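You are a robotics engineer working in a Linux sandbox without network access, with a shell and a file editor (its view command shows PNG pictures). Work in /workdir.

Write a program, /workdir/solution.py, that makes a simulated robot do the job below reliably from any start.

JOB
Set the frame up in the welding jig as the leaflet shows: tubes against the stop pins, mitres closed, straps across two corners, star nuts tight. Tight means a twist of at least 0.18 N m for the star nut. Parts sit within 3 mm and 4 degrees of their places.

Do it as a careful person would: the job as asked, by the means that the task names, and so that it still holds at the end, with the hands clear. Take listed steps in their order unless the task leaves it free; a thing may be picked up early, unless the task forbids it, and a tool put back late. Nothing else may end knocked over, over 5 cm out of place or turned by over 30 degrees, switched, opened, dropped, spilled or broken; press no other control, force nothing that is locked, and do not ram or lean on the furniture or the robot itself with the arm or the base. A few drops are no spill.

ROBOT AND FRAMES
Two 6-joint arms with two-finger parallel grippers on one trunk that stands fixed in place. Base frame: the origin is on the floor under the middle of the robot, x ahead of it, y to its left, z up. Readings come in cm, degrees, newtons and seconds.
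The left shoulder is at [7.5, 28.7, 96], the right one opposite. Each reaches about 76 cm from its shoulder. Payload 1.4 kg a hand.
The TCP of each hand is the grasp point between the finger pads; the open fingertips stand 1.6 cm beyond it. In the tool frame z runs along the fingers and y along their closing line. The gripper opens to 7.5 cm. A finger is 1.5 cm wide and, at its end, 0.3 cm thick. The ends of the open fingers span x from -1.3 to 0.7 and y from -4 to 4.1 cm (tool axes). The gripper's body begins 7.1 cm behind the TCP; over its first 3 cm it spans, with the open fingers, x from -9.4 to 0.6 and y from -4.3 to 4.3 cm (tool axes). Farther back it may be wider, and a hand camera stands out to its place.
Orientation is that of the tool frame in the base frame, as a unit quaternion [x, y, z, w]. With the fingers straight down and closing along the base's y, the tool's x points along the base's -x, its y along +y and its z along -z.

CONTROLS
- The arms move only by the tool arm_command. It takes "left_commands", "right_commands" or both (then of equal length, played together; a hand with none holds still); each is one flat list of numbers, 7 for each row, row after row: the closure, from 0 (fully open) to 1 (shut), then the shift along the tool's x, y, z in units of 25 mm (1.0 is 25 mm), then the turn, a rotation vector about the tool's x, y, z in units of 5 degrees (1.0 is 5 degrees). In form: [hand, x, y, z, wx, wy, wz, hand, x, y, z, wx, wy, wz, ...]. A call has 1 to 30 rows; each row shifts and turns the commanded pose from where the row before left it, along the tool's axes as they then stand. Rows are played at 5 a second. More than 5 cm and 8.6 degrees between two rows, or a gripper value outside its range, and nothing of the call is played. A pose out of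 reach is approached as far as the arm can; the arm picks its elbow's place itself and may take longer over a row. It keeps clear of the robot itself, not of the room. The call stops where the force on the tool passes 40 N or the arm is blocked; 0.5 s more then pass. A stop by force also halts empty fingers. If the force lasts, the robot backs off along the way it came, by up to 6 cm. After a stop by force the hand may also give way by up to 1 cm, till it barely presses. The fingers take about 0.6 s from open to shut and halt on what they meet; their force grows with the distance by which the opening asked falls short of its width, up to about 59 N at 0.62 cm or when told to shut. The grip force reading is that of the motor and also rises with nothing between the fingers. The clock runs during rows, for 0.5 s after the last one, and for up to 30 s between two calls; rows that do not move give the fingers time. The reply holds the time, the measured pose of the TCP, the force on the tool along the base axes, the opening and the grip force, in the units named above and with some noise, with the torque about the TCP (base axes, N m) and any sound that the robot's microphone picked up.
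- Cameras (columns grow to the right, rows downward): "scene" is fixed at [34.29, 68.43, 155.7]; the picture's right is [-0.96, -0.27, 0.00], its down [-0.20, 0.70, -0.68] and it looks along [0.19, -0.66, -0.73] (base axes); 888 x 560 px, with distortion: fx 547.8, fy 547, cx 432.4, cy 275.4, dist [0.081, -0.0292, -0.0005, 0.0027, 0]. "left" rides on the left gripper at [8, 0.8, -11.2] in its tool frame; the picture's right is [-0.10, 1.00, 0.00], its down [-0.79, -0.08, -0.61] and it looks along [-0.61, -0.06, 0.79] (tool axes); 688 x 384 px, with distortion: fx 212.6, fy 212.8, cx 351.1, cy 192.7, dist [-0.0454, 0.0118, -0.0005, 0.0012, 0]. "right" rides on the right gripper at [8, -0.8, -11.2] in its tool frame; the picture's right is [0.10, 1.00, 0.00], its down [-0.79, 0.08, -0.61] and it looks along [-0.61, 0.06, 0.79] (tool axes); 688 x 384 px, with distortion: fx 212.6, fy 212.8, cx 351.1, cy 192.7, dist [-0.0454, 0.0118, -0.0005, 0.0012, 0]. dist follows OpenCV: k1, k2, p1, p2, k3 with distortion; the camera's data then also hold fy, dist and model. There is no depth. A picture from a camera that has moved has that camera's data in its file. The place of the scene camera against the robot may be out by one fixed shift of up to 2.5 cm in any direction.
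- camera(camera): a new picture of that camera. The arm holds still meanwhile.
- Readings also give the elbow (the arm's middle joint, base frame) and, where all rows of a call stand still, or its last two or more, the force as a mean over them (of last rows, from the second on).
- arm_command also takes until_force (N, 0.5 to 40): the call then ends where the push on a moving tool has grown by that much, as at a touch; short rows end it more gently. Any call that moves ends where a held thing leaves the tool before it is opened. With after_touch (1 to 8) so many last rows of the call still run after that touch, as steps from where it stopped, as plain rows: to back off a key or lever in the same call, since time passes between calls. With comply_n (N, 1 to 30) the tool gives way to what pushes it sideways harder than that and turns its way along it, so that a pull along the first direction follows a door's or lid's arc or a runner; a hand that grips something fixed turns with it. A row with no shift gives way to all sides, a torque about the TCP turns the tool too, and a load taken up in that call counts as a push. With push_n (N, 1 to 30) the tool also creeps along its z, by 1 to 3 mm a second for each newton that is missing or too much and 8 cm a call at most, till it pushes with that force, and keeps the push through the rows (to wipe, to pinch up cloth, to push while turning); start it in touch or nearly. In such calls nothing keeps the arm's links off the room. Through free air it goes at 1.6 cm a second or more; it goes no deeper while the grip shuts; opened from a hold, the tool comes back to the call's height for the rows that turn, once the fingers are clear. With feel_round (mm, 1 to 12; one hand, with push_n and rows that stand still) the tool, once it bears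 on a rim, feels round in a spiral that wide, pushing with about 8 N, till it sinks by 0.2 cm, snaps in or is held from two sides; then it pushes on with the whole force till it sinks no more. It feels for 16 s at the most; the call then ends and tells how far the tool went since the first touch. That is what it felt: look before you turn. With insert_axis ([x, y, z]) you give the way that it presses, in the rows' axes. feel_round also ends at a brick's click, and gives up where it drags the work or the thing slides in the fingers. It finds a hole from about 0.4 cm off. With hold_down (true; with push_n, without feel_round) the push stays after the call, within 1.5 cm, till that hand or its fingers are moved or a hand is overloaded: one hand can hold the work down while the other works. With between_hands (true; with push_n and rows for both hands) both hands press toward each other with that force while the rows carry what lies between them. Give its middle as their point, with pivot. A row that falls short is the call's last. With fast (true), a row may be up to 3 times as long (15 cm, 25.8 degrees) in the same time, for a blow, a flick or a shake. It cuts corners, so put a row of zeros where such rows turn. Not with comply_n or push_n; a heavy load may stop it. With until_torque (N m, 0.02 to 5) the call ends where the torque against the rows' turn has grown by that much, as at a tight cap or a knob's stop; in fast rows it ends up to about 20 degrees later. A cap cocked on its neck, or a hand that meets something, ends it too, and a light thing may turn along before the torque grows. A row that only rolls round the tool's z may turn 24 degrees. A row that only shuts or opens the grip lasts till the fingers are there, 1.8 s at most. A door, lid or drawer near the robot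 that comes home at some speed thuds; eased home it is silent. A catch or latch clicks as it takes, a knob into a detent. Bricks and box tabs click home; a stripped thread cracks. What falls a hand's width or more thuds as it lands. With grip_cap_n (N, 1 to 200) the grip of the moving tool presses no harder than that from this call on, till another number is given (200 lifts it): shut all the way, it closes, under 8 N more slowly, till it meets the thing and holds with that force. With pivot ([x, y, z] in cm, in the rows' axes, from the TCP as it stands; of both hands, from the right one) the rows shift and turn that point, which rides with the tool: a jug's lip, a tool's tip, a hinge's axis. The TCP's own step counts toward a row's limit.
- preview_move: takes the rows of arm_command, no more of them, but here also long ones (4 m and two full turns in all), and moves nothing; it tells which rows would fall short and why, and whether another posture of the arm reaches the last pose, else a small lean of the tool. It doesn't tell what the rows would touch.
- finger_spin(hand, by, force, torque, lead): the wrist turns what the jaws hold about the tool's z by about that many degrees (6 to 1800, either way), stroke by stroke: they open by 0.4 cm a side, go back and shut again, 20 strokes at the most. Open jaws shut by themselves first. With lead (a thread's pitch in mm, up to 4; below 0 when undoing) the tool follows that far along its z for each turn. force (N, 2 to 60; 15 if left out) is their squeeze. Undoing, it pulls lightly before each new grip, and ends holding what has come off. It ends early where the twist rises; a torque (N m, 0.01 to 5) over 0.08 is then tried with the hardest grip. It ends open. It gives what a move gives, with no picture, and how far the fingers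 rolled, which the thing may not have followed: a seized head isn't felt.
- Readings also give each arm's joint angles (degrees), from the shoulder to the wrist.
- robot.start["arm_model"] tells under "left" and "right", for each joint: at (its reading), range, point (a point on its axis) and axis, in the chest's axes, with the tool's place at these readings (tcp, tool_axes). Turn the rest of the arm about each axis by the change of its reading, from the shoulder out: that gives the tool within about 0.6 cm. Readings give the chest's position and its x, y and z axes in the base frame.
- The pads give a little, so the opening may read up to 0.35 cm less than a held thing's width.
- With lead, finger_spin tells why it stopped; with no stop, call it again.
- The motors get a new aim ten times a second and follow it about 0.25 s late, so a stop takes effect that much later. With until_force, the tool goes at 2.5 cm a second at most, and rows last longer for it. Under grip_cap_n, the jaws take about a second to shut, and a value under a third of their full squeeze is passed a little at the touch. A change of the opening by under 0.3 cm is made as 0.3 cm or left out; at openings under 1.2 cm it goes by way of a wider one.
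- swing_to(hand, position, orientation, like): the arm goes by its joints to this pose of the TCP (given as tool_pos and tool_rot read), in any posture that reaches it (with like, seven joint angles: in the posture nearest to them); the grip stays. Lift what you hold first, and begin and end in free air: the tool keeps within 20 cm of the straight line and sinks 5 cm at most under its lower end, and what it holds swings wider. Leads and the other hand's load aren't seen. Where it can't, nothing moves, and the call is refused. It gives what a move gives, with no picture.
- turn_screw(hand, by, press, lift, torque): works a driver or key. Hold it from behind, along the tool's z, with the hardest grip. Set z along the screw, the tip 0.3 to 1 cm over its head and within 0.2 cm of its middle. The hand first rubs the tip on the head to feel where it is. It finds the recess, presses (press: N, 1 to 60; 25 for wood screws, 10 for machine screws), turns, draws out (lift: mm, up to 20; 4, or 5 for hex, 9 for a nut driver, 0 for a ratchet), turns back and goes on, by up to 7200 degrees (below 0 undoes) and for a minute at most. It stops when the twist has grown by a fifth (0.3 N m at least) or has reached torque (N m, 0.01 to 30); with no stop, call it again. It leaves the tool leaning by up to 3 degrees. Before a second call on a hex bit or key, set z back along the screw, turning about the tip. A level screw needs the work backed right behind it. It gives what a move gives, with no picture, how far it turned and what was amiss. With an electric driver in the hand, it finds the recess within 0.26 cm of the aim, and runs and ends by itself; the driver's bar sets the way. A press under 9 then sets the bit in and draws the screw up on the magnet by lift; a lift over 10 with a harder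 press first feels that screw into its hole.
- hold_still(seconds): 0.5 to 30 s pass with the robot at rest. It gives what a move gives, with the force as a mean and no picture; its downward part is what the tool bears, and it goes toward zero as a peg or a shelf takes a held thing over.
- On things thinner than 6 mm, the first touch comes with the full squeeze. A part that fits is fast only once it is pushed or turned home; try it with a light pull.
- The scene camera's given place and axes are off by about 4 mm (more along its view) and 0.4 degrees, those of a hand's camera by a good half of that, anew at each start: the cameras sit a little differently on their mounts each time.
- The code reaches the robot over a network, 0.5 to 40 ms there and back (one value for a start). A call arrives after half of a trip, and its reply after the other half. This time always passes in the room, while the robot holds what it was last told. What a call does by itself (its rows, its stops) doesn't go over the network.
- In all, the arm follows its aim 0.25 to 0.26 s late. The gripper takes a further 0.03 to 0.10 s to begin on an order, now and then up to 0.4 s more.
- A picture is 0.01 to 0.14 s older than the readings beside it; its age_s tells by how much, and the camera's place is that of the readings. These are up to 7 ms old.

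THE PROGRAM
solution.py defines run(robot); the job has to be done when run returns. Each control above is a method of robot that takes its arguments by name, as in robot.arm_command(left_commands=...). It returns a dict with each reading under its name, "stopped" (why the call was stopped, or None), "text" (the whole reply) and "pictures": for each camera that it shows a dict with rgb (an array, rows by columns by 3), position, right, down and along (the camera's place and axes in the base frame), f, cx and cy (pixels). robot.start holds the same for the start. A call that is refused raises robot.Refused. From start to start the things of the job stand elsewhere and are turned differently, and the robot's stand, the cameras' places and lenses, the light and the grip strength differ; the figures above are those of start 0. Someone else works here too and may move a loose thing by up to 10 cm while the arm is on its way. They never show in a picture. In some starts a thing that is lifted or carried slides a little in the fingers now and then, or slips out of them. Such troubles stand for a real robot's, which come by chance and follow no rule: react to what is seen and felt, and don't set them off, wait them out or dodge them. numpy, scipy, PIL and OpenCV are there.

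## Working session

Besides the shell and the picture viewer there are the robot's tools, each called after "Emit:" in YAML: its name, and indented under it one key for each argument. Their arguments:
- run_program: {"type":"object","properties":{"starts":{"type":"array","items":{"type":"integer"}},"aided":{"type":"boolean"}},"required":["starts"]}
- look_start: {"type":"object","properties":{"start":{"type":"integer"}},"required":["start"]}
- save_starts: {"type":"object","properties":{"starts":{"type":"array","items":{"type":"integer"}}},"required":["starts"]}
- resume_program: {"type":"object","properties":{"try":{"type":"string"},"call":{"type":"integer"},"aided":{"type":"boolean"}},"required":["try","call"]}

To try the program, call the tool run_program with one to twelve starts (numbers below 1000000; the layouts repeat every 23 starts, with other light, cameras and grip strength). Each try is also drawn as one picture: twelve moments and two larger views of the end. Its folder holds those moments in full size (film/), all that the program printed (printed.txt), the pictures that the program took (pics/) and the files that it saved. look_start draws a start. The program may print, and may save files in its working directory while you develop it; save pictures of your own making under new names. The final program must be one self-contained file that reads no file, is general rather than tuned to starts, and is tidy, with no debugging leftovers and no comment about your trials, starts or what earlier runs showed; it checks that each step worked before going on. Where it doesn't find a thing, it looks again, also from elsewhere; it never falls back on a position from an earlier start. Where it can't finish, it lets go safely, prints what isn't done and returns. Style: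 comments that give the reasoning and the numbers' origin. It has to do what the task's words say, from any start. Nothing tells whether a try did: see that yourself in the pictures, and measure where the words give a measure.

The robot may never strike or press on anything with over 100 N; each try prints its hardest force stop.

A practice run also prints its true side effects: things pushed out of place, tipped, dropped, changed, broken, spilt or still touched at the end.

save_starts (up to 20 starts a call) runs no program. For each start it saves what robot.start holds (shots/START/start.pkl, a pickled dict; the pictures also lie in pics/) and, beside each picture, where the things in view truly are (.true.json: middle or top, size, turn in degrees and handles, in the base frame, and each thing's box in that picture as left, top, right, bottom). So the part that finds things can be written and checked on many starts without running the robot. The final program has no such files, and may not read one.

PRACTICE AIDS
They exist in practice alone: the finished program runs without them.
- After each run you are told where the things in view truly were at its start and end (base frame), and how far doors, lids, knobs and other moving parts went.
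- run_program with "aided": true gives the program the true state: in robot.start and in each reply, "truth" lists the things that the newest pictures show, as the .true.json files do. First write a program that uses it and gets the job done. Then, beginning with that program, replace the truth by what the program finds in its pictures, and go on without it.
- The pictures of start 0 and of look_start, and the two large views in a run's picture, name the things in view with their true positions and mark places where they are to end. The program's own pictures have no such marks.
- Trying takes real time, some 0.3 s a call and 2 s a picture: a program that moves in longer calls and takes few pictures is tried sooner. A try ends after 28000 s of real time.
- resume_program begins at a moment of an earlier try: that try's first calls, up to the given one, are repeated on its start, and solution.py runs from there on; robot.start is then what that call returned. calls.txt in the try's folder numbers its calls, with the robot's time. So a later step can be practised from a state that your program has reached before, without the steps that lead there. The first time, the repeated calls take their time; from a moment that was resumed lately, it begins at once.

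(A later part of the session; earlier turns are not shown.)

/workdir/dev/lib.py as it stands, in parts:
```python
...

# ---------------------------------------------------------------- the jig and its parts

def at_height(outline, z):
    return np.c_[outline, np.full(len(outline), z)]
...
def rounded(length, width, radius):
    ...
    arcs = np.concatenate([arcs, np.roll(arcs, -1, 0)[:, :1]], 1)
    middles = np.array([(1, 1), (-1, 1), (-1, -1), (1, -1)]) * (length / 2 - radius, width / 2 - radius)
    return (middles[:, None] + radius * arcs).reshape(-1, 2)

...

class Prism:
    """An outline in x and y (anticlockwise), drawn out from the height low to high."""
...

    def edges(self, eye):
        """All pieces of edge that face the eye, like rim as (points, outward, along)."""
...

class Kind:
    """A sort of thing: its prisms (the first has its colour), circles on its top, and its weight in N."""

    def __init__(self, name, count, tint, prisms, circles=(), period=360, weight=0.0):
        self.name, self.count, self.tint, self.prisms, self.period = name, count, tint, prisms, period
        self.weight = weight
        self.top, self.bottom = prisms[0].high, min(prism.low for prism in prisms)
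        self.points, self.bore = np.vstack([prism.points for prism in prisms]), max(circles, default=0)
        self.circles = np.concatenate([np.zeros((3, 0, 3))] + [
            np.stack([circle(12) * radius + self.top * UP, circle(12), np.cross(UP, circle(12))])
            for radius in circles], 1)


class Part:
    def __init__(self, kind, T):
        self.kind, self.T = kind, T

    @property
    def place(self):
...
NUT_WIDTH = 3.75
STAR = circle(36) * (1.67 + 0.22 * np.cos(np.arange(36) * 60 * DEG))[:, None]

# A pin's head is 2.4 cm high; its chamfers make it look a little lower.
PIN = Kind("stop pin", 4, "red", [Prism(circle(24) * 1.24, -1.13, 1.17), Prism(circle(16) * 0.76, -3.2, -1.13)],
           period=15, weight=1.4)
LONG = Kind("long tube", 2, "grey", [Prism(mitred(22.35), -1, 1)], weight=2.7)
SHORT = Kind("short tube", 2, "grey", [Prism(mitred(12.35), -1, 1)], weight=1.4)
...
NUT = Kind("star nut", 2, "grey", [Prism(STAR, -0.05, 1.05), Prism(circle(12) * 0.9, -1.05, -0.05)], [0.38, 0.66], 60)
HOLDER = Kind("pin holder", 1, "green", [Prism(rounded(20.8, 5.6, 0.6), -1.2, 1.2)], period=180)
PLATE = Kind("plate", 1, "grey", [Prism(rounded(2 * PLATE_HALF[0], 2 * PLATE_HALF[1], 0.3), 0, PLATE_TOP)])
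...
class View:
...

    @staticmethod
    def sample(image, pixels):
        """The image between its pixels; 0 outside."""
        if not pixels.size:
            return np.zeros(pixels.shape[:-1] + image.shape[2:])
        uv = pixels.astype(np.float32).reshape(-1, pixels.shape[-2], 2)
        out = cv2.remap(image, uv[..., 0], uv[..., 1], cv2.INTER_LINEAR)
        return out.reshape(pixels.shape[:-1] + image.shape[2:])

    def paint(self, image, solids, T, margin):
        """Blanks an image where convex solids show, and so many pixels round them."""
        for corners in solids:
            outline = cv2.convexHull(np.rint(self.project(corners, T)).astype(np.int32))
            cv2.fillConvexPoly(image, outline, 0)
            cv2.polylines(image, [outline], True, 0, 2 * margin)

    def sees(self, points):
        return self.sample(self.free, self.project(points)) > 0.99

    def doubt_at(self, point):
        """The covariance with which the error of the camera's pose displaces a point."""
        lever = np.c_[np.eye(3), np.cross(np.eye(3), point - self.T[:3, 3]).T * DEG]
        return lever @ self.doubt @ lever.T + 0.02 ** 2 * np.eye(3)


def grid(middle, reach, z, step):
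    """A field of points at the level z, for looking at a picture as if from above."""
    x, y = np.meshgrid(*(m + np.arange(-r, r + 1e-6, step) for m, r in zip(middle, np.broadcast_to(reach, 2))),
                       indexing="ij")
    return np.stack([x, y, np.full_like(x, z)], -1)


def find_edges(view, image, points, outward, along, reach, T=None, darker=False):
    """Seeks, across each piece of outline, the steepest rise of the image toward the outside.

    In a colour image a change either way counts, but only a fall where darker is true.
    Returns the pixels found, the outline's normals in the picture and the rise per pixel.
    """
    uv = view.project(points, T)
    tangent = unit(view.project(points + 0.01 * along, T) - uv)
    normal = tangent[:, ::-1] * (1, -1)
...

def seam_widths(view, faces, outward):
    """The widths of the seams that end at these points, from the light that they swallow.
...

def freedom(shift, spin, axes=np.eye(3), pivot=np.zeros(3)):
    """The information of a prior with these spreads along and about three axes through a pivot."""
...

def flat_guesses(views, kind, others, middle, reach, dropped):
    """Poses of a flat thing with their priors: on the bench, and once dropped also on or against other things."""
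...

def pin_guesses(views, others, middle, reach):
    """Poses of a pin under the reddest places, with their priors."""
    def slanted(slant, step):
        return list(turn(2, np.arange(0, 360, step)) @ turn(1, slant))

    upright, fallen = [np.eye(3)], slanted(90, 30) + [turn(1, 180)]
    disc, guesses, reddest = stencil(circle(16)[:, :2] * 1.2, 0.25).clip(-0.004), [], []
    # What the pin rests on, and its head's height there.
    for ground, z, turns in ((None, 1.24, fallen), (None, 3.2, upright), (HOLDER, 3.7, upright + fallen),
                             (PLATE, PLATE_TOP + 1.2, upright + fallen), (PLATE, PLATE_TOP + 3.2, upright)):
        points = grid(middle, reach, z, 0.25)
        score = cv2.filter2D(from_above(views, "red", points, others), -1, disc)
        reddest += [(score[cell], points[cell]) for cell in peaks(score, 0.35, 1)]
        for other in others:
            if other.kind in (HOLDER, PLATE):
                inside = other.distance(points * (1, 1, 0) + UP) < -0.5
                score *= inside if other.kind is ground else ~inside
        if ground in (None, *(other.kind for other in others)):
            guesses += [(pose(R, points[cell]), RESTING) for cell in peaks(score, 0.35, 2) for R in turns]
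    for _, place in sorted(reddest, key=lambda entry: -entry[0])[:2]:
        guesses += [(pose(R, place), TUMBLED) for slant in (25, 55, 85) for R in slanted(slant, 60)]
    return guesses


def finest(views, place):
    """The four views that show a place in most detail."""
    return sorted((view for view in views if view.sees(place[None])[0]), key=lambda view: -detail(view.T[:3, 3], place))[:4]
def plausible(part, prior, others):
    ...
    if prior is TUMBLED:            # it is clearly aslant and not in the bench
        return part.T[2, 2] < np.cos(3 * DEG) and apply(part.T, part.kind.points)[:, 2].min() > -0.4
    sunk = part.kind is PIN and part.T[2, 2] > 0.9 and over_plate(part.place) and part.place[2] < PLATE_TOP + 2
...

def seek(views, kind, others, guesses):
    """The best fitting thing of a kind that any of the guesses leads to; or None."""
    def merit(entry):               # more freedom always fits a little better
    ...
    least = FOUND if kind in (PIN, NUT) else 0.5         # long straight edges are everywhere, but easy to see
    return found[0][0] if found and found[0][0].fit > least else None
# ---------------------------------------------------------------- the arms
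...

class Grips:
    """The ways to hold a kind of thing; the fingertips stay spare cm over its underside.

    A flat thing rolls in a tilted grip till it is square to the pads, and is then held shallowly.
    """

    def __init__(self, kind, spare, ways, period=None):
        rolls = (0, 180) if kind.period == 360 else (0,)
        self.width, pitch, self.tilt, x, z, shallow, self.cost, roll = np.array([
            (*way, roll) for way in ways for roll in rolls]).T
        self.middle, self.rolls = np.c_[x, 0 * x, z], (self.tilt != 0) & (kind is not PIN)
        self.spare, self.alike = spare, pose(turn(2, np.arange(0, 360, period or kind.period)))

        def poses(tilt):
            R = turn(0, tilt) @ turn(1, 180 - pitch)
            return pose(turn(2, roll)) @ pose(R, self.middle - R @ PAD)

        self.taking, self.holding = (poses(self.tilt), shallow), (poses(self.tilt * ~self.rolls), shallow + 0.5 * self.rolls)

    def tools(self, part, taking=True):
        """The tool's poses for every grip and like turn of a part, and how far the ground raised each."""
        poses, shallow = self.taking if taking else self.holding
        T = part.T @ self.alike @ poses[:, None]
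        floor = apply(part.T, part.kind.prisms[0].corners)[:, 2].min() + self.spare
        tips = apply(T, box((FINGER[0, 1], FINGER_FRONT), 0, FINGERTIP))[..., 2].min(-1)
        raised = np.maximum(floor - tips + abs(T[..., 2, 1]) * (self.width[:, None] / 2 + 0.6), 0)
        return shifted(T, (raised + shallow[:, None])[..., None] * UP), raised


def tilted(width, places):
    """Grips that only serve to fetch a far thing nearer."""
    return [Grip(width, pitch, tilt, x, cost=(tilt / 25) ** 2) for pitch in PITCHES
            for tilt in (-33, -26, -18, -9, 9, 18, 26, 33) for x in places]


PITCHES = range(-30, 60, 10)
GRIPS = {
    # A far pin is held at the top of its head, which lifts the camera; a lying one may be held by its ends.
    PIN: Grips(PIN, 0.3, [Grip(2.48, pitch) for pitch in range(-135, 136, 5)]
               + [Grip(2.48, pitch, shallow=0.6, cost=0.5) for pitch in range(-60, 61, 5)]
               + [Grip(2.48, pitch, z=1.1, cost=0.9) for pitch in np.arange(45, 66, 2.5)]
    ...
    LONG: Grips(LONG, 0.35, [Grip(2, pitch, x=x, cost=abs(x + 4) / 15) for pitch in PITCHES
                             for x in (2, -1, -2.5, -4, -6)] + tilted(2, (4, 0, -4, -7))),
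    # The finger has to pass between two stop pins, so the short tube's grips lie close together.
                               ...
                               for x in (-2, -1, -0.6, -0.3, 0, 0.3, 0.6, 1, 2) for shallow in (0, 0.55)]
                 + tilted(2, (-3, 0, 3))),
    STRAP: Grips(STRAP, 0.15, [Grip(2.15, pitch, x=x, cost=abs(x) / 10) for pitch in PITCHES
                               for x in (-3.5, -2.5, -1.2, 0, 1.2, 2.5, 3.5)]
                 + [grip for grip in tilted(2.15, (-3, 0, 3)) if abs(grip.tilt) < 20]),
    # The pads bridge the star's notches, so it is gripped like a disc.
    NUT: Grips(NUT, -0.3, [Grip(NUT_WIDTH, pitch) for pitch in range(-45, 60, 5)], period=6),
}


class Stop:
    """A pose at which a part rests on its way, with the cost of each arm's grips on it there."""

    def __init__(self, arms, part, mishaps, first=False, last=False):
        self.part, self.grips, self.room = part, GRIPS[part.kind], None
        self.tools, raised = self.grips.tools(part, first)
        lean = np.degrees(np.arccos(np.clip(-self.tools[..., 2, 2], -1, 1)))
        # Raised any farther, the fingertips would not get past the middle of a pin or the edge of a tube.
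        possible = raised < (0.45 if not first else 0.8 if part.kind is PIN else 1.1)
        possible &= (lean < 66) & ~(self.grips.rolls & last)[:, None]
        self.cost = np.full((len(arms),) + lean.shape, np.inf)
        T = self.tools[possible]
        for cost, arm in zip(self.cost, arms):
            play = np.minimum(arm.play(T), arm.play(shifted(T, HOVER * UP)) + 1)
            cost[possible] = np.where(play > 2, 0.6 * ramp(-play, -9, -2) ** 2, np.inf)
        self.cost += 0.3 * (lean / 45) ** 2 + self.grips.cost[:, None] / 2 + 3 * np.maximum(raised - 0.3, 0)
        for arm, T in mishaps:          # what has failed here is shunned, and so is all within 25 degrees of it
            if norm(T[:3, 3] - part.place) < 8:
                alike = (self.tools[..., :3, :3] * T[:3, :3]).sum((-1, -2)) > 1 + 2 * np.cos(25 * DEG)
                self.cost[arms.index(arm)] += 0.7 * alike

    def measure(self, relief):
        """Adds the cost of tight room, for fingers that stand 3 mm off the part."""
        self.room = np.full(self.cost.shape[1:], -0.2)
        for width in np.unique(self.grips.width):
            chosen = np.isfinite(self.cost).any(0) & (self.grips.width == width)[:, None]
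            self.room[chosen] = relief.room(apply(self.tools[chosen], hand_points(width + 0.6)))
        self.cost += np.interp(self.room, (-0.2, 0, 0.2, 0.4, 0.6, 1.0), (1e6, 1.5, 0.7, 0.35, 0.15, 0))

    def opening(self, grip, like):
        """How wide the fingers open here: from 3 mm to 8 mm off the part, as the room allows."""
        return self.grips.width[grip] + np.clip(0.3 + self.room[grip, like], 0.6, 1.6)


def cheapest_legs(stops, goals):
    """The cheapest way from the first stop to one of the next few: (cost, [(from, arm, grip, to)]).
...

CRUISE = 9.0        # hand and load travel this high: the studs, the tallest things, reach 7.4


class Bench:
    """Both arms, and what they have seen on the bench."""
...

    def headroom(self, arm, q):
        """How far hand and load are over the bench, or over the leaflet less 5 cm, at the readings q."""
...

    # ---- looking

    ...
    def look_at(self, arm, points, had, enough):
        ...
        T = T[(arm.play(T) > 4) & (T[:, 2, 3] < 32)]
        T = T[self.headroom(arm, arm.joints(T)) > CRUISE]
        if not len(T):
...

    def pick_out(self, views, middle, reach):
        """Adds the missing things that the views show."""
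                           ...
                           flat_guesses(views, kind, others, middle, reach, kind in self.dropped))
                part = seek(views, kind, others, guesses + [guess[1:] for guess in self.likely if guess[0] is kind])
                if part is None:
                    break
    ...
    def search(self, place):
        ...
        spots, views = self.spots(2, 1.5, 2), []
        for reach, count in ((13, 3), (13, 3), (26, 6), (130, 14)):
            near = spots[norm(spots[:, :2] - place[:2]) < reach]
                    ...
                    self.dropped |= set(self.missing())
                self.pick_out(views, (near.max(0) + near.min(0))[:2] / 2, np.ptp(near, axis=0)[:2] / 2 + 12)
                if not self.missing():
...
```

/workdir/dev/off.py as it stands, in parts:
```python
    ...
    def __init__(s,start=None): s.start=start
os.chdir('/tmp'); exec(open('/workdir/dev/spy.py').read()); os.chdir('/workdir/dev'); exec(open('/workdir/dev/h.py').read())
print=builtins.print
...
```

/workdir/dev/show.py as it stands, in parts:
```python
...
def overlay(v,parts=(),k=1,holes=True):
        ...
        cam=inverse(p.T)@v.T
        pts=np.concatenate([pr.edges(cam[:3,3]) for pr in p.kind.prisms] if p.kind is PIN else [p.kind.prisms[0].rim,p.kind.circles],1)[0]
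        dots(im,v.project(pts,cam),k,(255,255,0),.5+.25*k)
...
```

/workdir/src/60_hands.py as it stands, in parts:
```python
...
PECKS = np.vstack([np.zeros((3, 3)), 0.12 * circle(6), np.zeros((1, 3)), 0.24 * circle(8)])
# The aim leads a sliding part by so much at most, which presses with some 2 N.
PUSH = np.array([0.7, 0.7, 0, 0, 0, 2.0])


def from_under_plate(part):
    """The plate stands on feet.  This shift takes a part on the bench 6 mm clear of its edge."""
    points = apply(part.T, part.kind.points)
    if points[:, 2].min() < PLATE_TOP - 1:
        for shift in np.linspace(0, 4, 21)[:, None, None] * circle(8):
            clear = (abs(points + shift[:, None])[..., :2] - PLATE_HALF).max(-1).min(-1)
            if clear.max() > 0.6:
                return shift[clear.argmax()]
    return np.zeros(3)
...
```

View /tmp/a.png

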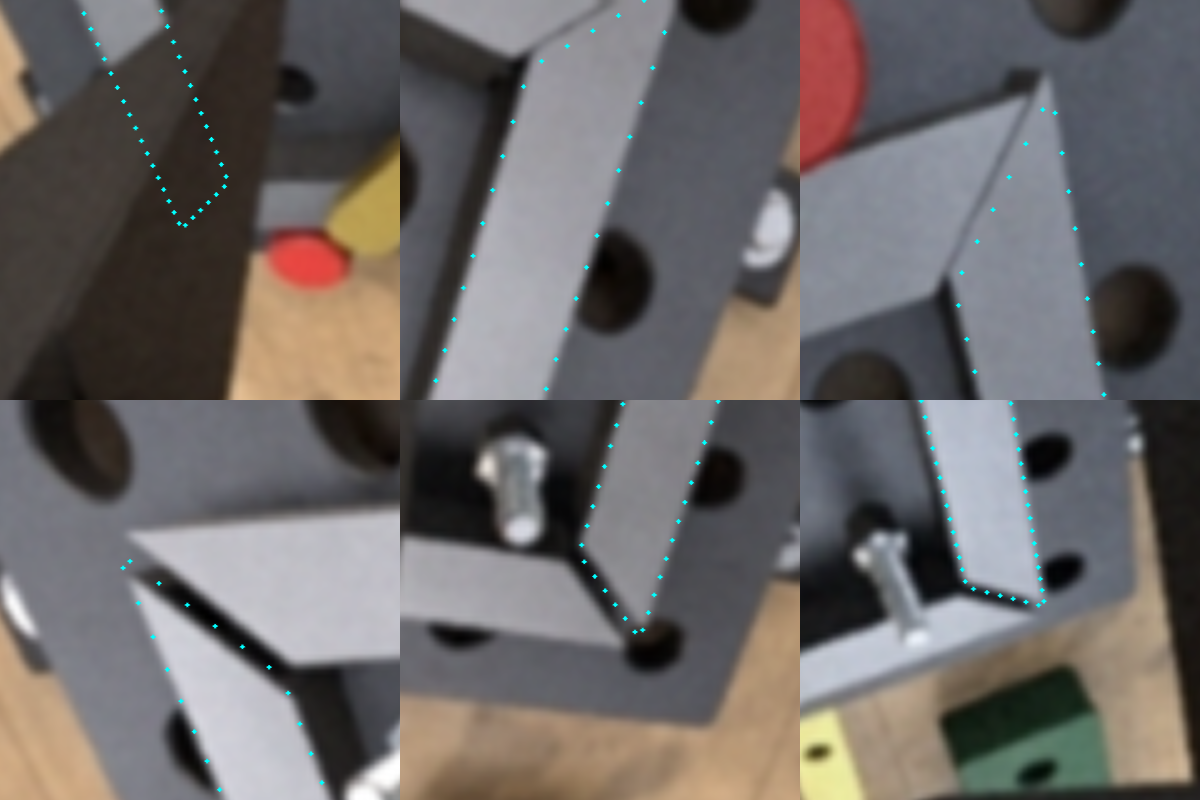

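```bash
cd /workdir/dev; cp -r ../src /tmp/src_038; python3 - <<'E'
from ed import *
# ---- faces
between('10_parts.py','class Prism:','    def edges(self, eye):','''def divided(corners):
    """A closed outline with its sides cut into pieces of 0.5 cm at most: one look at a picture for each."""
    corners = np.array(corners, float)[:, :2]
    return np.vstack([np.linspace(a, b, int(norm(b - a) / 0.5) + 1, endpoint=False)
                      for a, b in zip(corners, np.roll(corners, -1, 0))])


def rim(outline, z):
    """The pieces of an anticlockwise outline at the height z, as (points, outward, along)."""
    after = np.roll(outline, -1, 0)
    along = at_height(unit(after - outline), 0)
    return np.stack([at_height((outline + after) / 2, z), np.cross(along, UP), along])


class Face:
    """A flat side by which a thing is known: its outline at the height z and circles (radius, z), rolled about x."""

    def __init__(self, corners, z, circles=(), roll=0):
        R = turn(0, roll)
        self.normal, self.rim = R[:, 2], rim(divided(corners), z) @ R.T
        self.circles = np.concatenate([np.zeros((3, 0, 3))] + [
            np.stack([circle(12) * radius + height * UP, circle(12), np.cross(UP, circle(12))])
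            for radius, height in circles], 1) @ R.T


class Prism:
    """An outline in x and y (anticlockwise), drawn out from the height low to high."""

    def __init__(self, corners, low, high):
        corners = np.array(corners, float)[:, :2]
        self.outline, self.low, self.high = divided(corners), low, high
        self.corners = np.vstack([at_height(corners, low), at_height(corners, high)])
        self.points = np.vstack([at_height(self.outline, low), at_height(self.outline, high)])
        self.planes, self.rim = planes_round(self.corners), rim(self.outline, high)

''')
between('10_parts.py','class Kind:','class Part:','''class Kind:
    """A sort of thing: its prisms (the first has its colour), the faces that may lie on top, and its weight in N."""

    def __init__(self, name, count, tint, prisms, faces=(), period=360, weight=0.0, bore=0.0):
        self.name, self.count, self.tint, self.prisms, self.period = name, count, tint, prisms, period
        self.weight, self.bore = weight, bore
        self.top, self.bottom = prisms[0].high, min(prism.low for prism in prisms)
        self.points = np.vstack([prism.points for prism in prisms])
        self.faces = faces or [Face(prisms[0].outline, self.top)]


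def tube(name, length, weight):
    """A square tube; rolled over, it shows its long or its short wall."""
    walls = [Face(np.multiply(SQUARE, (wall / 2, 1)), 1, roll=roll) for wall, roll in ((length, -90), (length - 4, 90))]
    return Kind(name, 2, "grey", [Prism(mitred(length), -1, 1)], [Face(mitred(length), 1)] + walls, weight=weight)


''')
sub('10_parts.py','''    middles = np.array([(1, 1), (-1, 1), (-1, -1), (1, -1)]) * (length / 2 - radius, width / 2 - radius)
''','''    middles = np.multiply(SQUARE, (length / 2 - radius, width / 2 - radius))
''','''def at_height(outline, z):''','''SQUARE = [(1, 1), (-1, 1), (-1, -1), (1, -1)]


def at_height(outline, z):''','''# ---------------------------------------------------------------- the jig and its parts
''','''# ---------------------------------------------------------------- the jig and its parts
''')
between('10_parts.py','LONG = Kind(','HOLDER = Kind(','''LONG, SHORT = TUBES = tube("long tube", 22.35, 2.7), tube("short tube", 12.35, 1.4)
STRAP = Kind("strap", 2, "yellow", [Prism(BAR, -0.5, 0.5)], [Face(BAR, 0.5, [(0.48, 0.5)])], 180, weight=1.5, bore=0.48)
NUT = Kind("star nut", 2, "grey", [Prism(STAR, -0.05, 1.05), Prism(circle(12) * 0.9, -1.05, -0.05)],
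           [Face(STAR, 1.05, [(0.38, 1.05), (0.66, 1.05)]), Face(STAR, 0.05, [(0.38, 1.05), (0.9, 1.05)], 180)], 60, bore=0.66)
''')
sub('10_parts.py','''np.cos(np.arange(36) * 60 * DEG))[:, None]
''','''np.cos(np.arange(36) * 60 * DEG))[:, None]
BAR = rounded(9.75, 2.15, 0.87)
''')
# ---- seams and faces in the fit
between('25_find.py','def seam_widths','def freedom','''def find_seams(view, points, outward, along):
    """Seeks a thin dark line between two tubes across each point: how far out it begins, and how wide it is.

    A seam is about 70 % dark, so its width follows from the light that it swallows.  It counts
    as wide where there is no tube on both sides of it.
    """
    across = np.arange(-0.6, 0.61, 0.05)
    lines = points[:, None] + across[:, None] * outward[:, None]
    shade = sum(view.sample(view.grey, view.project(lines + side * along[:, None])) + 1 for side in (-0.15, 0, 0.15))
    ends = shade[:, [0, -1]]
    dark = np.maximum(0.99 - shade / ends.min(1)[:, None], 1e-6)
    width = np.where(ends.max(1) < 1.3 * ends.min(1), dark.sum(1) * 0.05 / 0.7, 1)
    return dark ** 2 @ across / (dark ** 2).sum(1) - width / 2, width


def outline_misses(view, part, others, reach):
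    """Compares a part's edges with a picture: their misses in pixels, slopes and weights.

    Of flat things only the upper face counts, as their sides mirror the bench.  An edge counts
    where the part's own colour lies just inside it.
    """
    kind, camera = part.kind, inverse(part.T) @ view.T
    face = max(kind.faces, key=lambda face: face.normal @ (part.T[2, :3] + 0.7 * unit(camera[:3, 3])))
    pieces = [prism.edges(camera[:3, 3]) for prism in kind.prisms] if kind is PIN else [face.rim, face.circles]
    points, outward, along = np.concatenate(pieces, 1)
    world, away = apply(part.T, points), outward @ part.T[:3, :3].T
    # At a mitre, a tube ends where the dark gap begins, not where the next tube does.
    tubes = [other for other in others if other.kind in TUBES and kind in TUBES]
    apart, beyond = (np.min([np.full(len(world), 9)] + [tube.distance(world + out * away - 0.5 * UP) for tube in tubes], 0)
                     for out in (0, 0.7))
    seen = in_sight(view, world, others + [part] * (kind is PIN)) & ((beyond < 0) | (apart > 0.4))
    begin, width = np.zeros(len(world)), np.ones(len(world))
    if (mitre := seen & (beyond < 0)).any():
        begin[mitre], width[mitre] = find_seams(view, world[mitre], away[mitre], along[mitre] @ part.T[:3, :3].T)
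    seen &= width > 0.015           # a mitre that is quite shut tells nothing
    if not seen.any():
        return np.zeros(0), np.zeros((0, 6)), np.zeros(0)
    found, normal, rise = find_edges(view, view.rgb, points[seen], outward[seen], along[seen], reach, camera, mitre[seen])
    thin = width[seen] < 0.15
    found[thin], rise[thin] = view.project(world + begin[:, None] * away)[seen][thin], 100 * width[seen][thin] + 1.5
    own, world = view.sample(view.tints[kind.tint], found - 2 * normal), world[seen]
    coloured = (np.arange(len(points)) < pieces[0].shape[1])[seen]
    weight = ramp(rise, 1.5, 5) * np.where(coloured, own, 1 - own if kind is PIN else 1)
    misses = ((view.project(world + 0.01 * np.eye(4, 3, -1)[:, None]) - found) * normal).sum(-1)
    slope = (misses[1:] - misses[0]).T / 0.01
    return misses[0], np.c_[slope, np.cross(world - part.place, slope) * DEG], weight


''')
between('25_find.py','def flat_guesses','def pin_guesses','''def slanted(slant, step):
    """Turns that lean the z axis over by slant, toward all sides."""
    return list(turn(2, np.arange(0, 360, step)) @ turn(1, slant))


def flat_guesses(views, kind, others, middle, reach, dropped):
    """Poses of a flat thing with their priors: on the bench, and once dropped also rolled over or on other things."""
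    level, aslant = [np.eye(3)], [turn(1, pitch) for pitch in (-12, 0, 12)]
    if dropped and kind in TUBES:
        level += [turn(0, 90), turn(0, -90)]
        aslant = [pitched @ rolled for pitched in aslant for rolled in level]
    elif dropped and kind is NUT:   # it comes to rest on its back, on its rim, or on rim and boss
        level, aslant = level + [turn(0, 180)], slanted(20, 120) + slanted(45, 45) + slanted(90, 45) + slanted(160, 120)
    guesses = []
    for support in (0, 1.3, PLATE_TOP, PLATE_TOP + 2) if dropped else (0,):
        for T in flat_spots(views, kind, others, middle, reach, support):
            if support == 0 or support >= PLATE_TOP and over_plate(T[:3, 3]):
                guesses += [(T @ pose(R), RESTING) for R in level]
            if support or dropped and kind is NUT:
                guesses += [(T @ pose(R), TUMBLED) for R in aslant]
    return guesses


''')
sub('25_find.py','''    def slanted(slant, step):
        return list(turn(2, np.arange(0, 360, step)) @ turn(1, slant))

    upright''','''    upright''',
'''        return part.T[2, 2] < np.cos(3 * DEG) and''','''        return abs(part.T[2, :3]).max() < np.cos(3 * DEG) and''',
'''def seek(views, kind, others, guesses):
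    """The best fitting thing of a kind that any of the guesses leads to; or None."""''','''def seek(views, kind, others, guesses, caution):
    """The best fitting thing of a kind that any of the guesses leads to; or None.  Caution asks for a better fit."""''',
'found[0][0].fit > least else None','found[0][0].fit > least + caution else None')
# a lying pin's roll about its own axis is arbitrary, so only its axis tells whether it is aslant
sub('25_find.py','''        return abs(part.T[2, :3]).max() < np.cos(3 * DEG) and apply(part.T, part.kind.points)[:, 2].min() > -0.4''',
'''        upward = abs(part.T[2, 1:]).max() if part.kind in TUBES else abs(part.T[2, 2])
        return upward < np.cos(3 * DEG) and apply(part.T, part.kind.points)[:, 2].min() > -0.4''')
# ---- grips
between('40_plan.py','class Grips:','PITCHES = range','''class Grips:
    """The ways to hold a kind of thing; the fingertips stay spare cm over its underside.

    A flat thing rolls in a tilted grip till it is square to the pads, and is then held shallowly.
    One that has fallen over is put down as far round as the hand can lean, and topples the rest.
    """

    def __init__(self, kind, spare, ways, period=None):
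        ends = (0, 180) if kind.period == 360 else (0,)
        self.width, pitch, tilt, x, z, shallow, self.cost, end = np.array([(*way, end) for way in ways for end in ends]).T
        self.middle, self.spare = np.c_[x, 0 * x, z], spare
        self.alike = pose(turn(2, np.arange(0, 360, period or kind.period)))
        self.rolls = (tilt != 0) & (abs(tilt) < 45)
        self.topples = (np.maximum(abs(pitch), abs(tilt)) > 60) & (kind is not PIN)

        def poses(pitch, tilt):
            R = turn(0, tilt) @ turn(1, 180 - pitch)
            return pose(turn(2, end)) @ pose(R, self.middle - R @ PAD)

        leaning = np.where(self.topples, (np.clip(pitch, -60, 45), np.clip(tilt, -60, 60)), (pitch, tilt * ~self.rolls))
        self.taking, self.holding = (poses(pitch, tilt), shallow), (poses(*leaning), shallow + 0.5 * self.rolls)

    def tools(self, part, taking=True):
        """The tool's poses for every grip and like turn of a part, and how far the ground raised each."""
        poses, shallow = self.taking if taking else self.holding
        T = part.T @ self.alike @ poses[:, None]
        lowest = [apply(part.T, prism.corners)[:, 2].min() for prism in part.kind.prisms]
        floor = max(lowest[0] + self.spare, min(lowest) + 0.15)
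        tips = apply(T, box((FINGER[0, 1], FINGER_FRONT), 0, FINGERTIP))[..., 2].min(-1)
        raised = np.maximum(floor - tips + abs(T[..., 2, 1]) * (self.width[:, None] / 2 + 0.6), 0)
        return shifted(T, (raised + shallow[:, None])[..., None] * UP), raised


def tilted(width, places, tilts=(9, 18, 26, 33)):
    """Grips that only serve to fetch a far thing nearer, or at 90 degrees to roll a tube back."""
    return [Grip(width, pitch, side * tilt, x, cost=(wrap(tilt, 90) / 25) ** 2) for pitch in PITCHES
            for tilt in tilts for side in (-1, 1) for x in places]


''')
sub('40_plan.py','tilted(2, (4, 0, -4, -7))),','tilted(2, (4, 0, -4, -7)) + tilted(2, (4, 0, -4), [90])),',
'tilted(2, (-3, 0, 3))),','tilted(2, (-3, 0, 3)) + tilted(2, (-2, 0, 2), [90])),',
'''
                 + [grip for grip in tilted(2.15, (-3, 0, 3)) if abs(grip.tilt) < 20]),''',''' + tilted(2.15, (-3, 0, 3), (9, 18))),''',
'''range(-45, 60, 5)], period=6),''','''range(-45, 60, 5)]
               + [Grip(NUT_WIDTH, side * pitch, cost=pitch / 25) for pitch in range(75, 136, 15) for side in (-1, 1)], period=6),''')
between('40_plan.py','class Stop:','    def opening(self, grip','''class Stop:
    """A pose at which a part rests on its way, with the cost of each arm's grips on it there."""

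    def __init__(self, arms, part, mishaps, first=False, last=False):
        self.part, self.grips, self.first, self.room = part, GRIPS[part.kind], first, None
        tools, raised = self.grips.tools(part, first)
        lean = np.degrees(np.arccos(np.clip(-tools[..., 2, 2], -1, 1)))
        # Raised any farther, the fingertips would not get past the middle of a pin or the edge of a tube.
        possible = raised < ((0.8 if first else 0.45) if part.kind is PIN else 1.1 if first else np.inf)
        possible &= (lean < 66) & ~((self.grips.rolls | self.grips.topples) & last)[:, None]
        self.cost = np.full((len(arms),) + lean.shape, np.inf, np.float32)
        T = tools[possible]
        for cost, arm in zip(self.cost, arms):
            play = np.minimum(arm.play(T), arm.play(shifted(T, HOVER * UP)) + 1)
            cost[possible] = np.where(play > 2, 0.6 * ramp(-play, -9, -2) ** 2, np.inf)
        self.cost += 0.3 * (lean / 45) ** 2 + self.grips.cost[:, None] / 2 + 3 * np.maximum(raised - 0.3, 0)
        for arm, T in mishaps:          # what has failed here is shunned, and so is all within 25 degrees of it
            if norm(T[:3, 3] - part.place) < 8:
                alike = (tools[..., :3, :3] * T[:3, :3]).sum((-1, -2)) > 1 + 2 * np.cos(25 * DEG)
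                self.cost[arms.index(arm)] += 0.7 * alike

    @property
    def tools(self):
        """Worked out anew when asked for, as a thousand stops' poses would fill the memory."""
        return self.grips.tools(self.part, self.first)[0]

    def measure(self, relief):
        """Adds the cost of tight room, for fingers that stand 3 mm off the part."""
        self.room = np.full(self.cost.shape[1:], -0.2)
        for width in np.unique(self.grips.width):
            chosen = np.isfinite(self.cost).any(0) & (self.grips.width == width)[:, None]
            self.room[chosen] = [relief.room(apply(T, points)) for points in [hand_points(width + 0.6)] for T in self.tools[chosen]]
        self.cost += np.interp(self.room, (-0.2, 0, 0.2, 0.4, 0.6, 1.0), (1e6, 1.5, 0.7, 0.35, 0.15, 0))

''')
# ---- travel
between('50_bench.py','CRUISE = 9.0','class Bench','''CLEARANCE = 2.0      # what hand and load keep over things on their way; the arm strays 1 cm at most


''')
between('50_bench.py','    def headroom(self','    # ---- looking','''    @staticmethod
    def headroom(arm, q, relief):
        """How far hand and load are over all within 2 cm of them, at any array of readings q.

        An empty hand may be searching, so it reckons with things as tall as the studs anywhere.
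        """
        points = hand_points(max(arm.opening, arm.asked))[::3]
        if arm.load:
            points = np.vstack([points, apply(arm.load.T, arm.load.kind.points)])
        points = apply(arm.tool(q), points)
        return (points[..., 2] - np.maximum(relief.under(points)[..., -1], 0 if arm.load else STUD_TOP)).min(-1)

    @staticmethod
    def raised(way, rises):
        """Readings with the hand so much higher, by shoulder and elbow; past 9 cm it also draws back."""
        back = 0.7 * np.maximum(rises - 9, 0)[:, None] * turn(2, way[:, 0])[..., 0]
        goals, joints = forward(way)[:, :3, 3] + rises[:, None] * UP - back, np.eye(6)[1:3]
        for _ in range(4):
            miss, J = slopes(lambda s: forward(way + s @ joints)[:, :3, 3] - goals, 2)
            across = J.swapaxes(1, 2)
            steps = np.linalg.solve(across @ J + 1e-3 * np.eye(2), across @ miss[..., None])[..., 0]
            way = np.clip(way - steps @ joints, JOINT_LOW + 1, JOINT_HIGH - 1)
        return way

    def travel(self, arm, q, opening=None):
        """Takes the hand to the readings q, no higher than need be, so that a load has not far to fall."""
        if not joint_room(q) > 0.2:
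            raise Trouble(f"the {arm.side} arm cannot reach there")
        if self.busy is not arm:
            self.park()
            self.busy = arm
        # Stations lie about 2 cm apart; the way climbs and sinks by 1 cm from one to the next.
        count = int(abs(q - arm.q) @ (1, 1, 0.8, 0.5, 0.5, 0.25) / 2.5) + 2
        way, rises, relief = np.linspace(arm.q, q, count), np.zeros(count), self.relief()
        apart = abs(np.arange(count) - np.arange(count)[:, None])
        for _ in range(40):
            stations = self.raised(way, rises)
            low = self.headroom(arm, stations, relief) < CLEARANCE
            if not low.any():
                break
            rises = (rises + 0.8 * low - np.maximum(apart - 1, 0) * ~low[:, None] - apart * low[:, None]).max(1)
        arm.sweep(*stations, q, opening=opening)

''')
sub('50_bench.py','T = T[self.headroom(arm, arm.joints(T)) > CRUISE]','T = T[self.headroom(arm, arm.joints(T), self.relief()) > CLEARANCE]',
'def pick_out(self, views, middle, reach):','def pick_out(self, views, middle, reach, caution=0.0):',
'''                part = seek(views, kind, others, guesses + [guess[1:] for guess in self.likely if guess[0] is kind])
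''','''                # The leaflet's foot and its drawings look much like parts.
                guesses = [guess for guess in guesses if not self.backdrop[tuple(Relief.cells(guess[0][:3, 3]))]]
                part = seek(views, kind, others, guesses + [guess[1:] for guess in self.likely if guess[0] is kind], caution)
''','''        for reach, count in ((13, 3), (13, 3), (26, 6), (130, 14)):''','''        for reach, count, caution in ((13, 3, 0.15), (13, 3, 0.1), (26, 6, 0.05), (130, 14, 0)):''',
'np.ptp(near, axis=0)[:2] / 2 + 12)','np.ptp(near, axis=0)[:2] / 2 + 12, caution)')
E
grep -n "CRUISE\|\.circles\|\.tilt" ../src/* *.py | grep -v "^lib.py" | cut -c1-120
```

```text
../src/10_parts.py:49:        self.circles = np.concatenate([np.zeros((3, 0, 3))] + [
../src/25_find.py:71:    pieces = [prism.edges(camera[:3, 3]) for prism in kind.prisms] if kind is PIN else [face.rim, f
g1.py:6:    a,arm,g,c=leg; G=a.grips.poses[g]; out=f"{'LR'[arm]} {a.part.kind.name} p{np.degrees(np.arctan2(-G[2,0],-G[2
h.py:6:    a,arm,g,c=leg; G=a.grips.taking[0][g]; out=f"{'LR'[arm]} {a.part.kind.name} p{np.degrees(np.arctan2(-G[2,0],-
p2.py:31:    return f"{'LR'[arm]} p{np.degrees(np.arctan2(-G[2,0],-G[2,2])):.0f}"+(f" t{a.grips.tilt[g]:.0f}" if a.grips
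q5.py:9:        for g,k in np.argwhere((play>-3)&(G.tilt==0)[:,None]&(G.middle[:,0]==0)[:,None]):
show.py:29:        pts=np.concatenate([pr.edges(cam[:3,3]) for pr in p.kind.prisms] if p.kind is PIN else [p.kind.prisms
```

```bash
cd /workdir/dev; python3 - <<'E'
from ed import *
sub('50_bench.py','''            rises = (rises + 0.8 * low - np.maximum(apart - 1, 0) * ~low[:, None] - apart * low[:, None]).max(1)
''','''            rises = (rises + 0.8 * ndimage.maximum_filter1d(low, 3) - apart).max(1)
''')
between('60_hands.py','# The aim leads a sliding','def offset','''# The aim leads a sliding part by so much at most, which presses with some 2 N.
PUSH = np.array([0.7, 0.7, 0.5, 0, 0, 2.0])


def from_under_plate(part):
    """The plate stands on feet.  This shift takes what is lower than its top 6 mm clear of its edge."""
    points = apply(part.T, part.kind.points)
    if points[:, 2].min() < PLATE_TOP - 1 and not in_plate(part.T):
        points = points[points[:, 2] < PLATE_TOP - 1]
        for shift in np.linspace(0, 4, 21)[:, None, None] * circle(8):
            clear = (abs(points + shift[:, None])[..., :2] - PLATE_HALF).max(-1).min(-1)
            if clear.max() > 0.6:
                return shift[clear.argmax()]
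    return np.zeros(3)


def in_plate(T):
    """Whether a pin with this pose stands in one of the plate's holes."""
    return T[2, 2] > 0.9 and over_plate(T[:3, 3])


def dropped_onto(T, goal):
    """The pose that a flat thing takes when it is let go at T over its goal."""
    return flat(*T[:2, 3], goal[2, 3], heading(T[:3, 0]))


''')
between('60_hands.py','\n\ndef in_plate(T):\n    """Whether a pin with this pose stands in one of the plate\'s holes."""\n    return T[2, 2] > 0.9 and over_plate(T[:3, 3])\n\n\ndef dropped','\n\ndef in_plate','XX') if 0 else None
s=open('/workdir/src/60_hands.py').read(); i=s.rindex('\n\ndef in_plate'); open('/workdir/src/60_hands.py','w').write(s[:i])
sub('60_hands.py','''    def grasp(self, arm, stop, grip):
        """Goes to a resting part and shuts the fingers on it."""
        part, grips = stop.part, stop.grips
        like = stop.cost[self.arms.index(arm), grip].argmin()
        self.travel(arm, arm.joints(shifted(stop.tools[grip, like], HOVER * UP)), stop.opening(grip, like))
        seen = self.sight(arm, part)
        T = grips''','''    def grasp(self, arm, part, seen, grip, like):
        """Comes down on a part that has just been sighted and shuts the fingers on it."""
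        grips = GRIPS[part.kind]
        T = grips''')
between('60_hands.py','    def slide_home','    def let_go','''    def slide_home(self, arm, goal):
        """Slides the resting load onto the goal, by what the camera shows of it and of the holes.

        Friction holds it back against the soft arm, so the aim moves on while a miss remains.
        """
        ahead, kind = np.zeros(6), arm.load.kind
        for looks in range(5):
            view = self.look(arm)
            held = view.tool @ arm.load.T
            # Pushed against its neighbours, it may have risen; otherwise the plate tells its height best.
            likely = held if arm.over(goal) > 0.15 else dropped_onto(held, goal)
            seen = fit_part([view], Part(kind, likely), self.others(), freedom((0.12, 0.12, 0.07), (0.3, 0.3, 0.7)))
            print("   slide", gap(goal, held), gap(goal, seen.T), round(seen.fit, 2), seen.seen, ahead)  #DBG
            arm.load.T = inverse(view.tool) @ nudged(held, gap(likely, seen.T) * (1, 1, 0, 0, 0, 1))
            for pushes in range(4):
                held = arm.tool() @ arm.load.T
                if offset(Part(kind, dropped_onto(held, goal)), goal) < 0.1 + 0.02 * looks and arm.over(goal) < 0.3:
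                    if not pushes:
                        return
                    break
                if pushes or looks:
                    ahead = np.clip(ahead + 0.7 * gap(held, goal), -PUSH, PUSH * (1, 1, 0, 1, 1, 1))
                arm.glide(arm.holding(nudged(goal, ahead), -0.1 * UP), 3, free=False)

''')
sub('60_hands.py','''        arm.grip(opening)
        self.rise(arm)
''','''        arm.grip(opening)
        T = arm.tool()
        if abs(T[2, 1]) > 0.7:          # the lower finger is under the part
            arm.glide(shifted(T, -2.5 * T[:3, 2]), 4)
        self.rise(arm)
''','''    def lay_down(self, arm):''','''    def topple(self, arm, T, level, opening):
        """Sets the load down on its edge with the tool turned as at T, and looks how it has fallen."""
        goal = T @ arm.load.T
        goal[2, 3] += level + 0.1 - apply(goal, arm.load.kind.points)[:, 2].min()
        self.bring(arm, goal)
        self.lower(arm, goal)
        self.dropped.add(arm.load.kind)
        self.let_go(arm, opening)
        self.search(goal[:3, 3])

    def shove(self, part):
        """Pushes a part that no grip gets at toward the open, with the shut fingertips."""
        points, hand = apply(part.T, part.kind.points), hand_points(0)
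        before, after, pushes = self.relief(), self.relief(part), []
        for _ in range(3000):
            arm, point = self.arms[self.chance.integers(2)], points[self.chance.integers(len(points))]
            way, roll, lean, yaw, length = self.chance.uniform((0, -115, 0, -40, 1.5), (360, 115, 60, 40, 5))
            way, outward = turn(2, way), heading(point - arm.base[:3, 3])
            ahead, aside, _ = ((points - point) @ way).T
            R, met = pointing(outward + roll, lean, outward + yaw), abs(aside) < 0.6
            start = point + (ahead[met].min() - 1.3) * way[:, 0] + (points[met, 2].min() + 0.7 - point[2]) * UP
            shifts = np.linspace(0, length, 4)[:, None] * way[:, 0]
            tools = pose(R, start + shifts * (1 + 1.1 / length) - FINGERTIP * R[:, 2])
            if (arm.play(tools).min() > 2 and before.room(apply(tools[0], hand)) > 0.1
                    and after.room(apply(tools, hand)).min() >= 0):
                heights = after.under(points + shifts[:, None])
                cramped = (heights > points[:, 2, None] + 0.3).mean((1, 2)) + (heights[..., 0] < 0).mean(1)
                # The robot is toward -x; a push through the middle turns the part least.
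                pushes.append((cramped[1:].mean() + 0.02 * shifts[-1, 0] + 0.01 * abs(aside.mean()), arm, tools))
        if not pushes:
            raise Trouble(f"no finger gets at the {part.kind.name}")
        _, arm, tools = min(pushes, key=lambda push: push[0])
        self.travel(arm, arm.joints(shifted(tools[0], HOVER * UP)), 0)
        self.look(arm)
        arm.settle(shifted(tools[0], HOVER * UP), 0.2)
        self.forget(part)
        self.dropped.add(part.kind)
        for T in (tools[0], tools[-1], tools[-2]):
            arm.glide(T, 3, free=False)
        self.rise(arm)
        self.search(tools[-1, :3, 3])

    def lay_down(self, arm):''')
between('70_job.py','    def plan(self','    # ---- tightening','''    def fill(self, places):
        """Does the first leg of the cheapest way to fill one of the places."""
        kind, ways = places[0].kind, []
        taken = [self.occupant(place) for place in self.places]
        if any(self.occupant(place) for place in places):
            places = [place for place in places if self.occupant(place)][:1]
            parts = [self.occupant(places[0])]
        else:
            parts = [part for part in self.parts if part.kind is kind and part not in taken]
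            # One that has strayed onto the plate comes first, as it may be in the way of the others.
            parts = [part for part in parts if over_plate(apply(part.T, kind.points)).any()
                     and part.place[2] > 1.3] or parts
        for part in parts:
            relief = self.relief(part)
            ways.append(plan_legs(self.arms, part, [place.T for place in places],
                                  lambda: resting_places(kind, relief, self.spots(6, 0, 7)), relief, self.mishaps))
        legs = min(ways, key=lambda way: way[0])[1]
        if legs:
            self.carry(legs[0], next((place for place in places if place.T is legs[0][3].part.T), None))
        elif parts[0] in taken:         # it stays as it is unless that is too far out
            places[0].corrections += 1
        else:
            self.shove(parts[0])
            self.troubles += 1

    def carry(self, leg, place):
        """Takes a part from one stop to the next, which is a place in the jig or only a rest."""
        start, which, grip, end = leg
        arm, part = self.arms[which], start.part
        taken, put = (stop.cost[which, grip].argmin() for stop in (start, end))
        self.attempt = arm, start.tools[grip, taken]
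        self.travel(arm, arm.joints(shifted(start.tools[grip, taken], HOVER * UP)), start.opening(grip, taken))
        seen = self.sight(arm, part)
        lies_near = place and self.occupant(place) is part
        if lies_near:
            if self.filled(place):
                return
            place.corrections += 1
        self.grasp(arm, part, seen, grip, taken)
        T = arm.tool() if lies_near else end.tools[grip, put]
        goals, opening = end.part.T @ end.grips.alike, end.opening(grip, put)
        goal = goals[np.argmax(((T @ arm.load.T)[:3, :3] * goals[:, :3, :3]).sum((1, 2)))]
        if not lies_near:
            self.lift(arm)
            self.attempt = arm, T
            if end.grips.topples[grip]:
                return self.topple(arm, T, goal[2, 3] + part.kind.bottom, opening)
            aside = place.aside if place else 0
            self.bring(arm, goal, aside)
            depth = place.depth if place else 2.0 * (part.kind is PIN and in_plate(goal))
            self.enter(arm, goal, depth) if depth else self.lower(arm, goal, aside)
        if place and place.kind not in (PIN, NUT):
            self.slide_home(arm, goal)
        self.release(arm, goal, opening)

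''')
sub('70_job.py','self.carry(*self.plan(places))','self.fill(places)',
'''                    break
            except Trouble as trouble:''','''                    break
                self.attempt = None
            except Trouble as trouble:''',
'''                self.mishaps, self.attempt = self.mishaps + [self.attempt] * bool(self.attempt), None
                if self.troubles > PATIENCE:
                    break
''','''                self.mishaps, self.attempt = self.mishaps + [self.attempt] * bool(self.attempt), None
            if self.troubles > PATIENCE:
                break
''')
sub('/workdir/dev/h.py',"t{a.grips.tilt[g]:.0f}","t{np.degrees(np.arcsin(G[2,1])):.0f}")
sub('/workdir/dev/show.py',"[p.kind.prisms[0].rim,p.kind.circles]","[(f:=max(p.kind.faces,key=lambda face: face.normal@(p.T[2,:3]+0.7*unit(cam[:3,3])))).rim,f.circles]")
E
cd ..; dev/build.sh dev/h.py dev/j.py; cd dev; python3 q6.py; cat > q7.py <<'E'
from show import *
for run,ns in (('036_start23',(229,231)),('036_start29',(296,)),('036_start31',(326,)),('036_start33',(382,))):
    for v in loadlog(run,lambda n:n in ns):
        for p in v.parts:
            if p.kind in TUBES and p.place[2]>3:
                s=fit_part([v],p,JIG+[o for o in v.parts if o is not p]); print(run,v.n,p.place,gap(p.T,s.T)[[0,1,5]],round(s.share,2),round(s.worst,2),s.seen)
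V=loadlog('038_start51',lambda n:247<n<=259); b=Bench.__new__(Bench); b.parts=V[-1].parts; b.likely=[]; b.dropped={LONG}
import pickle,time; b.backdrop=pickle.load(open('/workdir/runs/038_start51/snap247.pkl','rb'))['backdrop']; t=time.time()
b.pick_out(V,(4,22),(25,25),0.15); print(time.time()-t, b.parts[-1].T)
E
python3 q7.py
```

```text
[600, 603, 607] [5.26 0.15 3.6 ]
600 (6, 4, 2.5, 2) [-0.02  0.29  0.   -0.   -0.   -0.04] 0.91 0.9 60 5.9
600 (2, 2) [-0.02  0.29  0.   -0.   -0.   -0.04] 0.91 0.9 60 5.9
603 (6, 4, 2.5, 2) [ 0.    0.2   0.    0.   -0.    0.03] 0.9 0.9 89 9.0
603 (2, 2) [ 0.    0.2   0.    0.   -0.    0.03] 0.91 0.9 89 9.0
607 (6, 4, 2.5, 2) [-0.01  0.25  0.   -0.   -0.    0.03] 0.9 0.77 88 7.4
607 (2, 2) [-0.01  0.25  0.   -0.   -0.    0.03] 0.9 0.77 88 7.4
[-0.01  0.24  0.   -0.   -0.01  0.01] 0.9048735175328041 0.8194893035501097
036_start23 229 [-0.01 10.23  3.6 ] [ 0.1   0.02 -0.3 ] 0.92 0.91 46
036_start23 229 [-5.23  0.13  3.6 ] [0.04 0.06 0.18] 0.92 0.76 81
036_start23 231 [-0.01 10.23  3.6 ] [ 0.09  0.02 -0.29] 0.94 0.93 46
036_start23 231 [-5.2   0.29  3.6 ] [-0.    0.02 -0.01] 0.91 0.67 79
036_start29 296 [ 0.1 10.2  3.6] [-0.08 -0.01  0.21] 0.89 0.87 40
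036_start29 296 [-5.19  0.04  3.6 ] [-0.01 -0.07  0.31] 0.87 0.88 80
036_start29 296 [5.18 0.07 3.6 ] [-0.01  0.04  0.02] 0.94 0.8 85
036_start31 326 [-0.06 10.22  3.6 ] [ 0.05  0.04 -0.2 ] 0.84 0.82 46
036_start31 326 [-5.25 -0.02  3.6 ] [-0.02 -0.   -0.34] 0.85 0.86 68
036_start33 382 [ 0.11 10.28  3.6 ] [-0.09  0.19  2.21] 0.44 0.87 11
036_start33 382 [ 5.31 -0.09  3.6 ] [ 0.    0.09 -0.06] 0.89 0.88 71
036_start33 382 [ -0.02 -10.14   3.6 ] [-0.11 -0.01  0.23] 0.85 0.85 36
036_start33 382 [-5.3   0.04  3.6 ] [0.01 0.02 0.09] 0.82 0.23 70
6.763303756713867 [[ 1.   -0.   -0.    0.05]
 [ 0.    1.    0.   10.2 ]
 [ 0.   -0.    1.    3.6 ]
 [ 0.    0.    0.    1.  ]]
```

```bash
cd /workdir/dev; cat > q8.py <<'E'
from show import *
V=loadlog('038_start51',lambda n:247<n<=259); oth=JIG+V[-1].parts
for sup in (0,1.3,2.6,4.6): print(sup,[(T[:3,3],round(heading(T[:3,0]))) for T in flat_spots(V,LONG,oth,(4,22),(25,25),sup)][::2])
G=flat_guesses(V,LONG,oth,(4,22),(25,25),True); R=[]
for T,pr in G:
    b=finest(V,T[:3,3])
    if b: s=fit_part(b,Part(LONG,T),oth,pr,(10,7)*(pr is TUMBLED)+(6,3)); R.append((s.fit,s,pr,b))
for f,s,pr,b in sorted(R,key=lambda r:-r[0])[:6]:
    s2=fit_part(b,s,oth,pr,(3,2,2)); print(round(f,2),round(s2.share,2),round(s2.worst,2),s2.place,s2.T[2,:3],round(heading(s2.T[:3,0])),pr is TUMBLED,plausible(s2,pr,oth))
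s=max(R,key=lambda r:r[0])[1]
tile([overlay(v,[s],1,False) for v in V],2)
E
python3 q8.py
```

```text
0 [(array([ 4.75, 25.25,  1.  ]), -78), (array([-19.25,  30.25,   1.  ]), -90), (array([23.75,  5.5 ,  1.  ]), 87), (array([23.5 ,  0.75,  1.  ]), 87)]
1.3 [(array([ 5. , 23.5,  2.3]), -78), (array([23.  ,  6.25,  2.3 ]), 87), (array([22.75, -0.5 ,  2.3 ]), 90), (array([25.75,  1.25,  2.3 ]), 69)]
2.6 [(array([ 5.  , 22.75,  3.6 ]), -78), (array([22.25, -1.  ,  3.6 ]), 93), (array([22. ,  7. ,  3.6]), 87), (array([ 6.5 , 13.75,  3.6 ]), 99)]
4.6 [(array([ 4.5 , 23.25,  5.6 ]), -78), (array([ 5.25, 19.75,  5.6 ]), 102), (array([ 6.75, -3.  ,  5.6 ]), -90), (array([ 5.75, 15.25,  5.6 ]), 99)]
0.99 0.97 0.94 [ 5.01 23.63  2.44] [-0.14  0.99  0.03] 100 True False
0.99 0.97 0.94 [ 5.01 23.63  2.44] [ 0.14  0.99 -0.03] -80 True False
0.99 0.97 0.94 [ 5.01 23.63  2.44] [-0.14  0.99  0.03] 100 True False
0.99 0.97 0.94 [ 5.01 23.63  2.44] [ 0.14  0.99 -0.03] -80 True False
0.99 0.97 0.94 [ 5.01 23.63  2.44] [ 0.14  0.99 -0.03] -80 True False
0.99 0.97 0.94 [ 5.01 23.63  2.44] [-0.14  0.99  0.03] 100 True False
```

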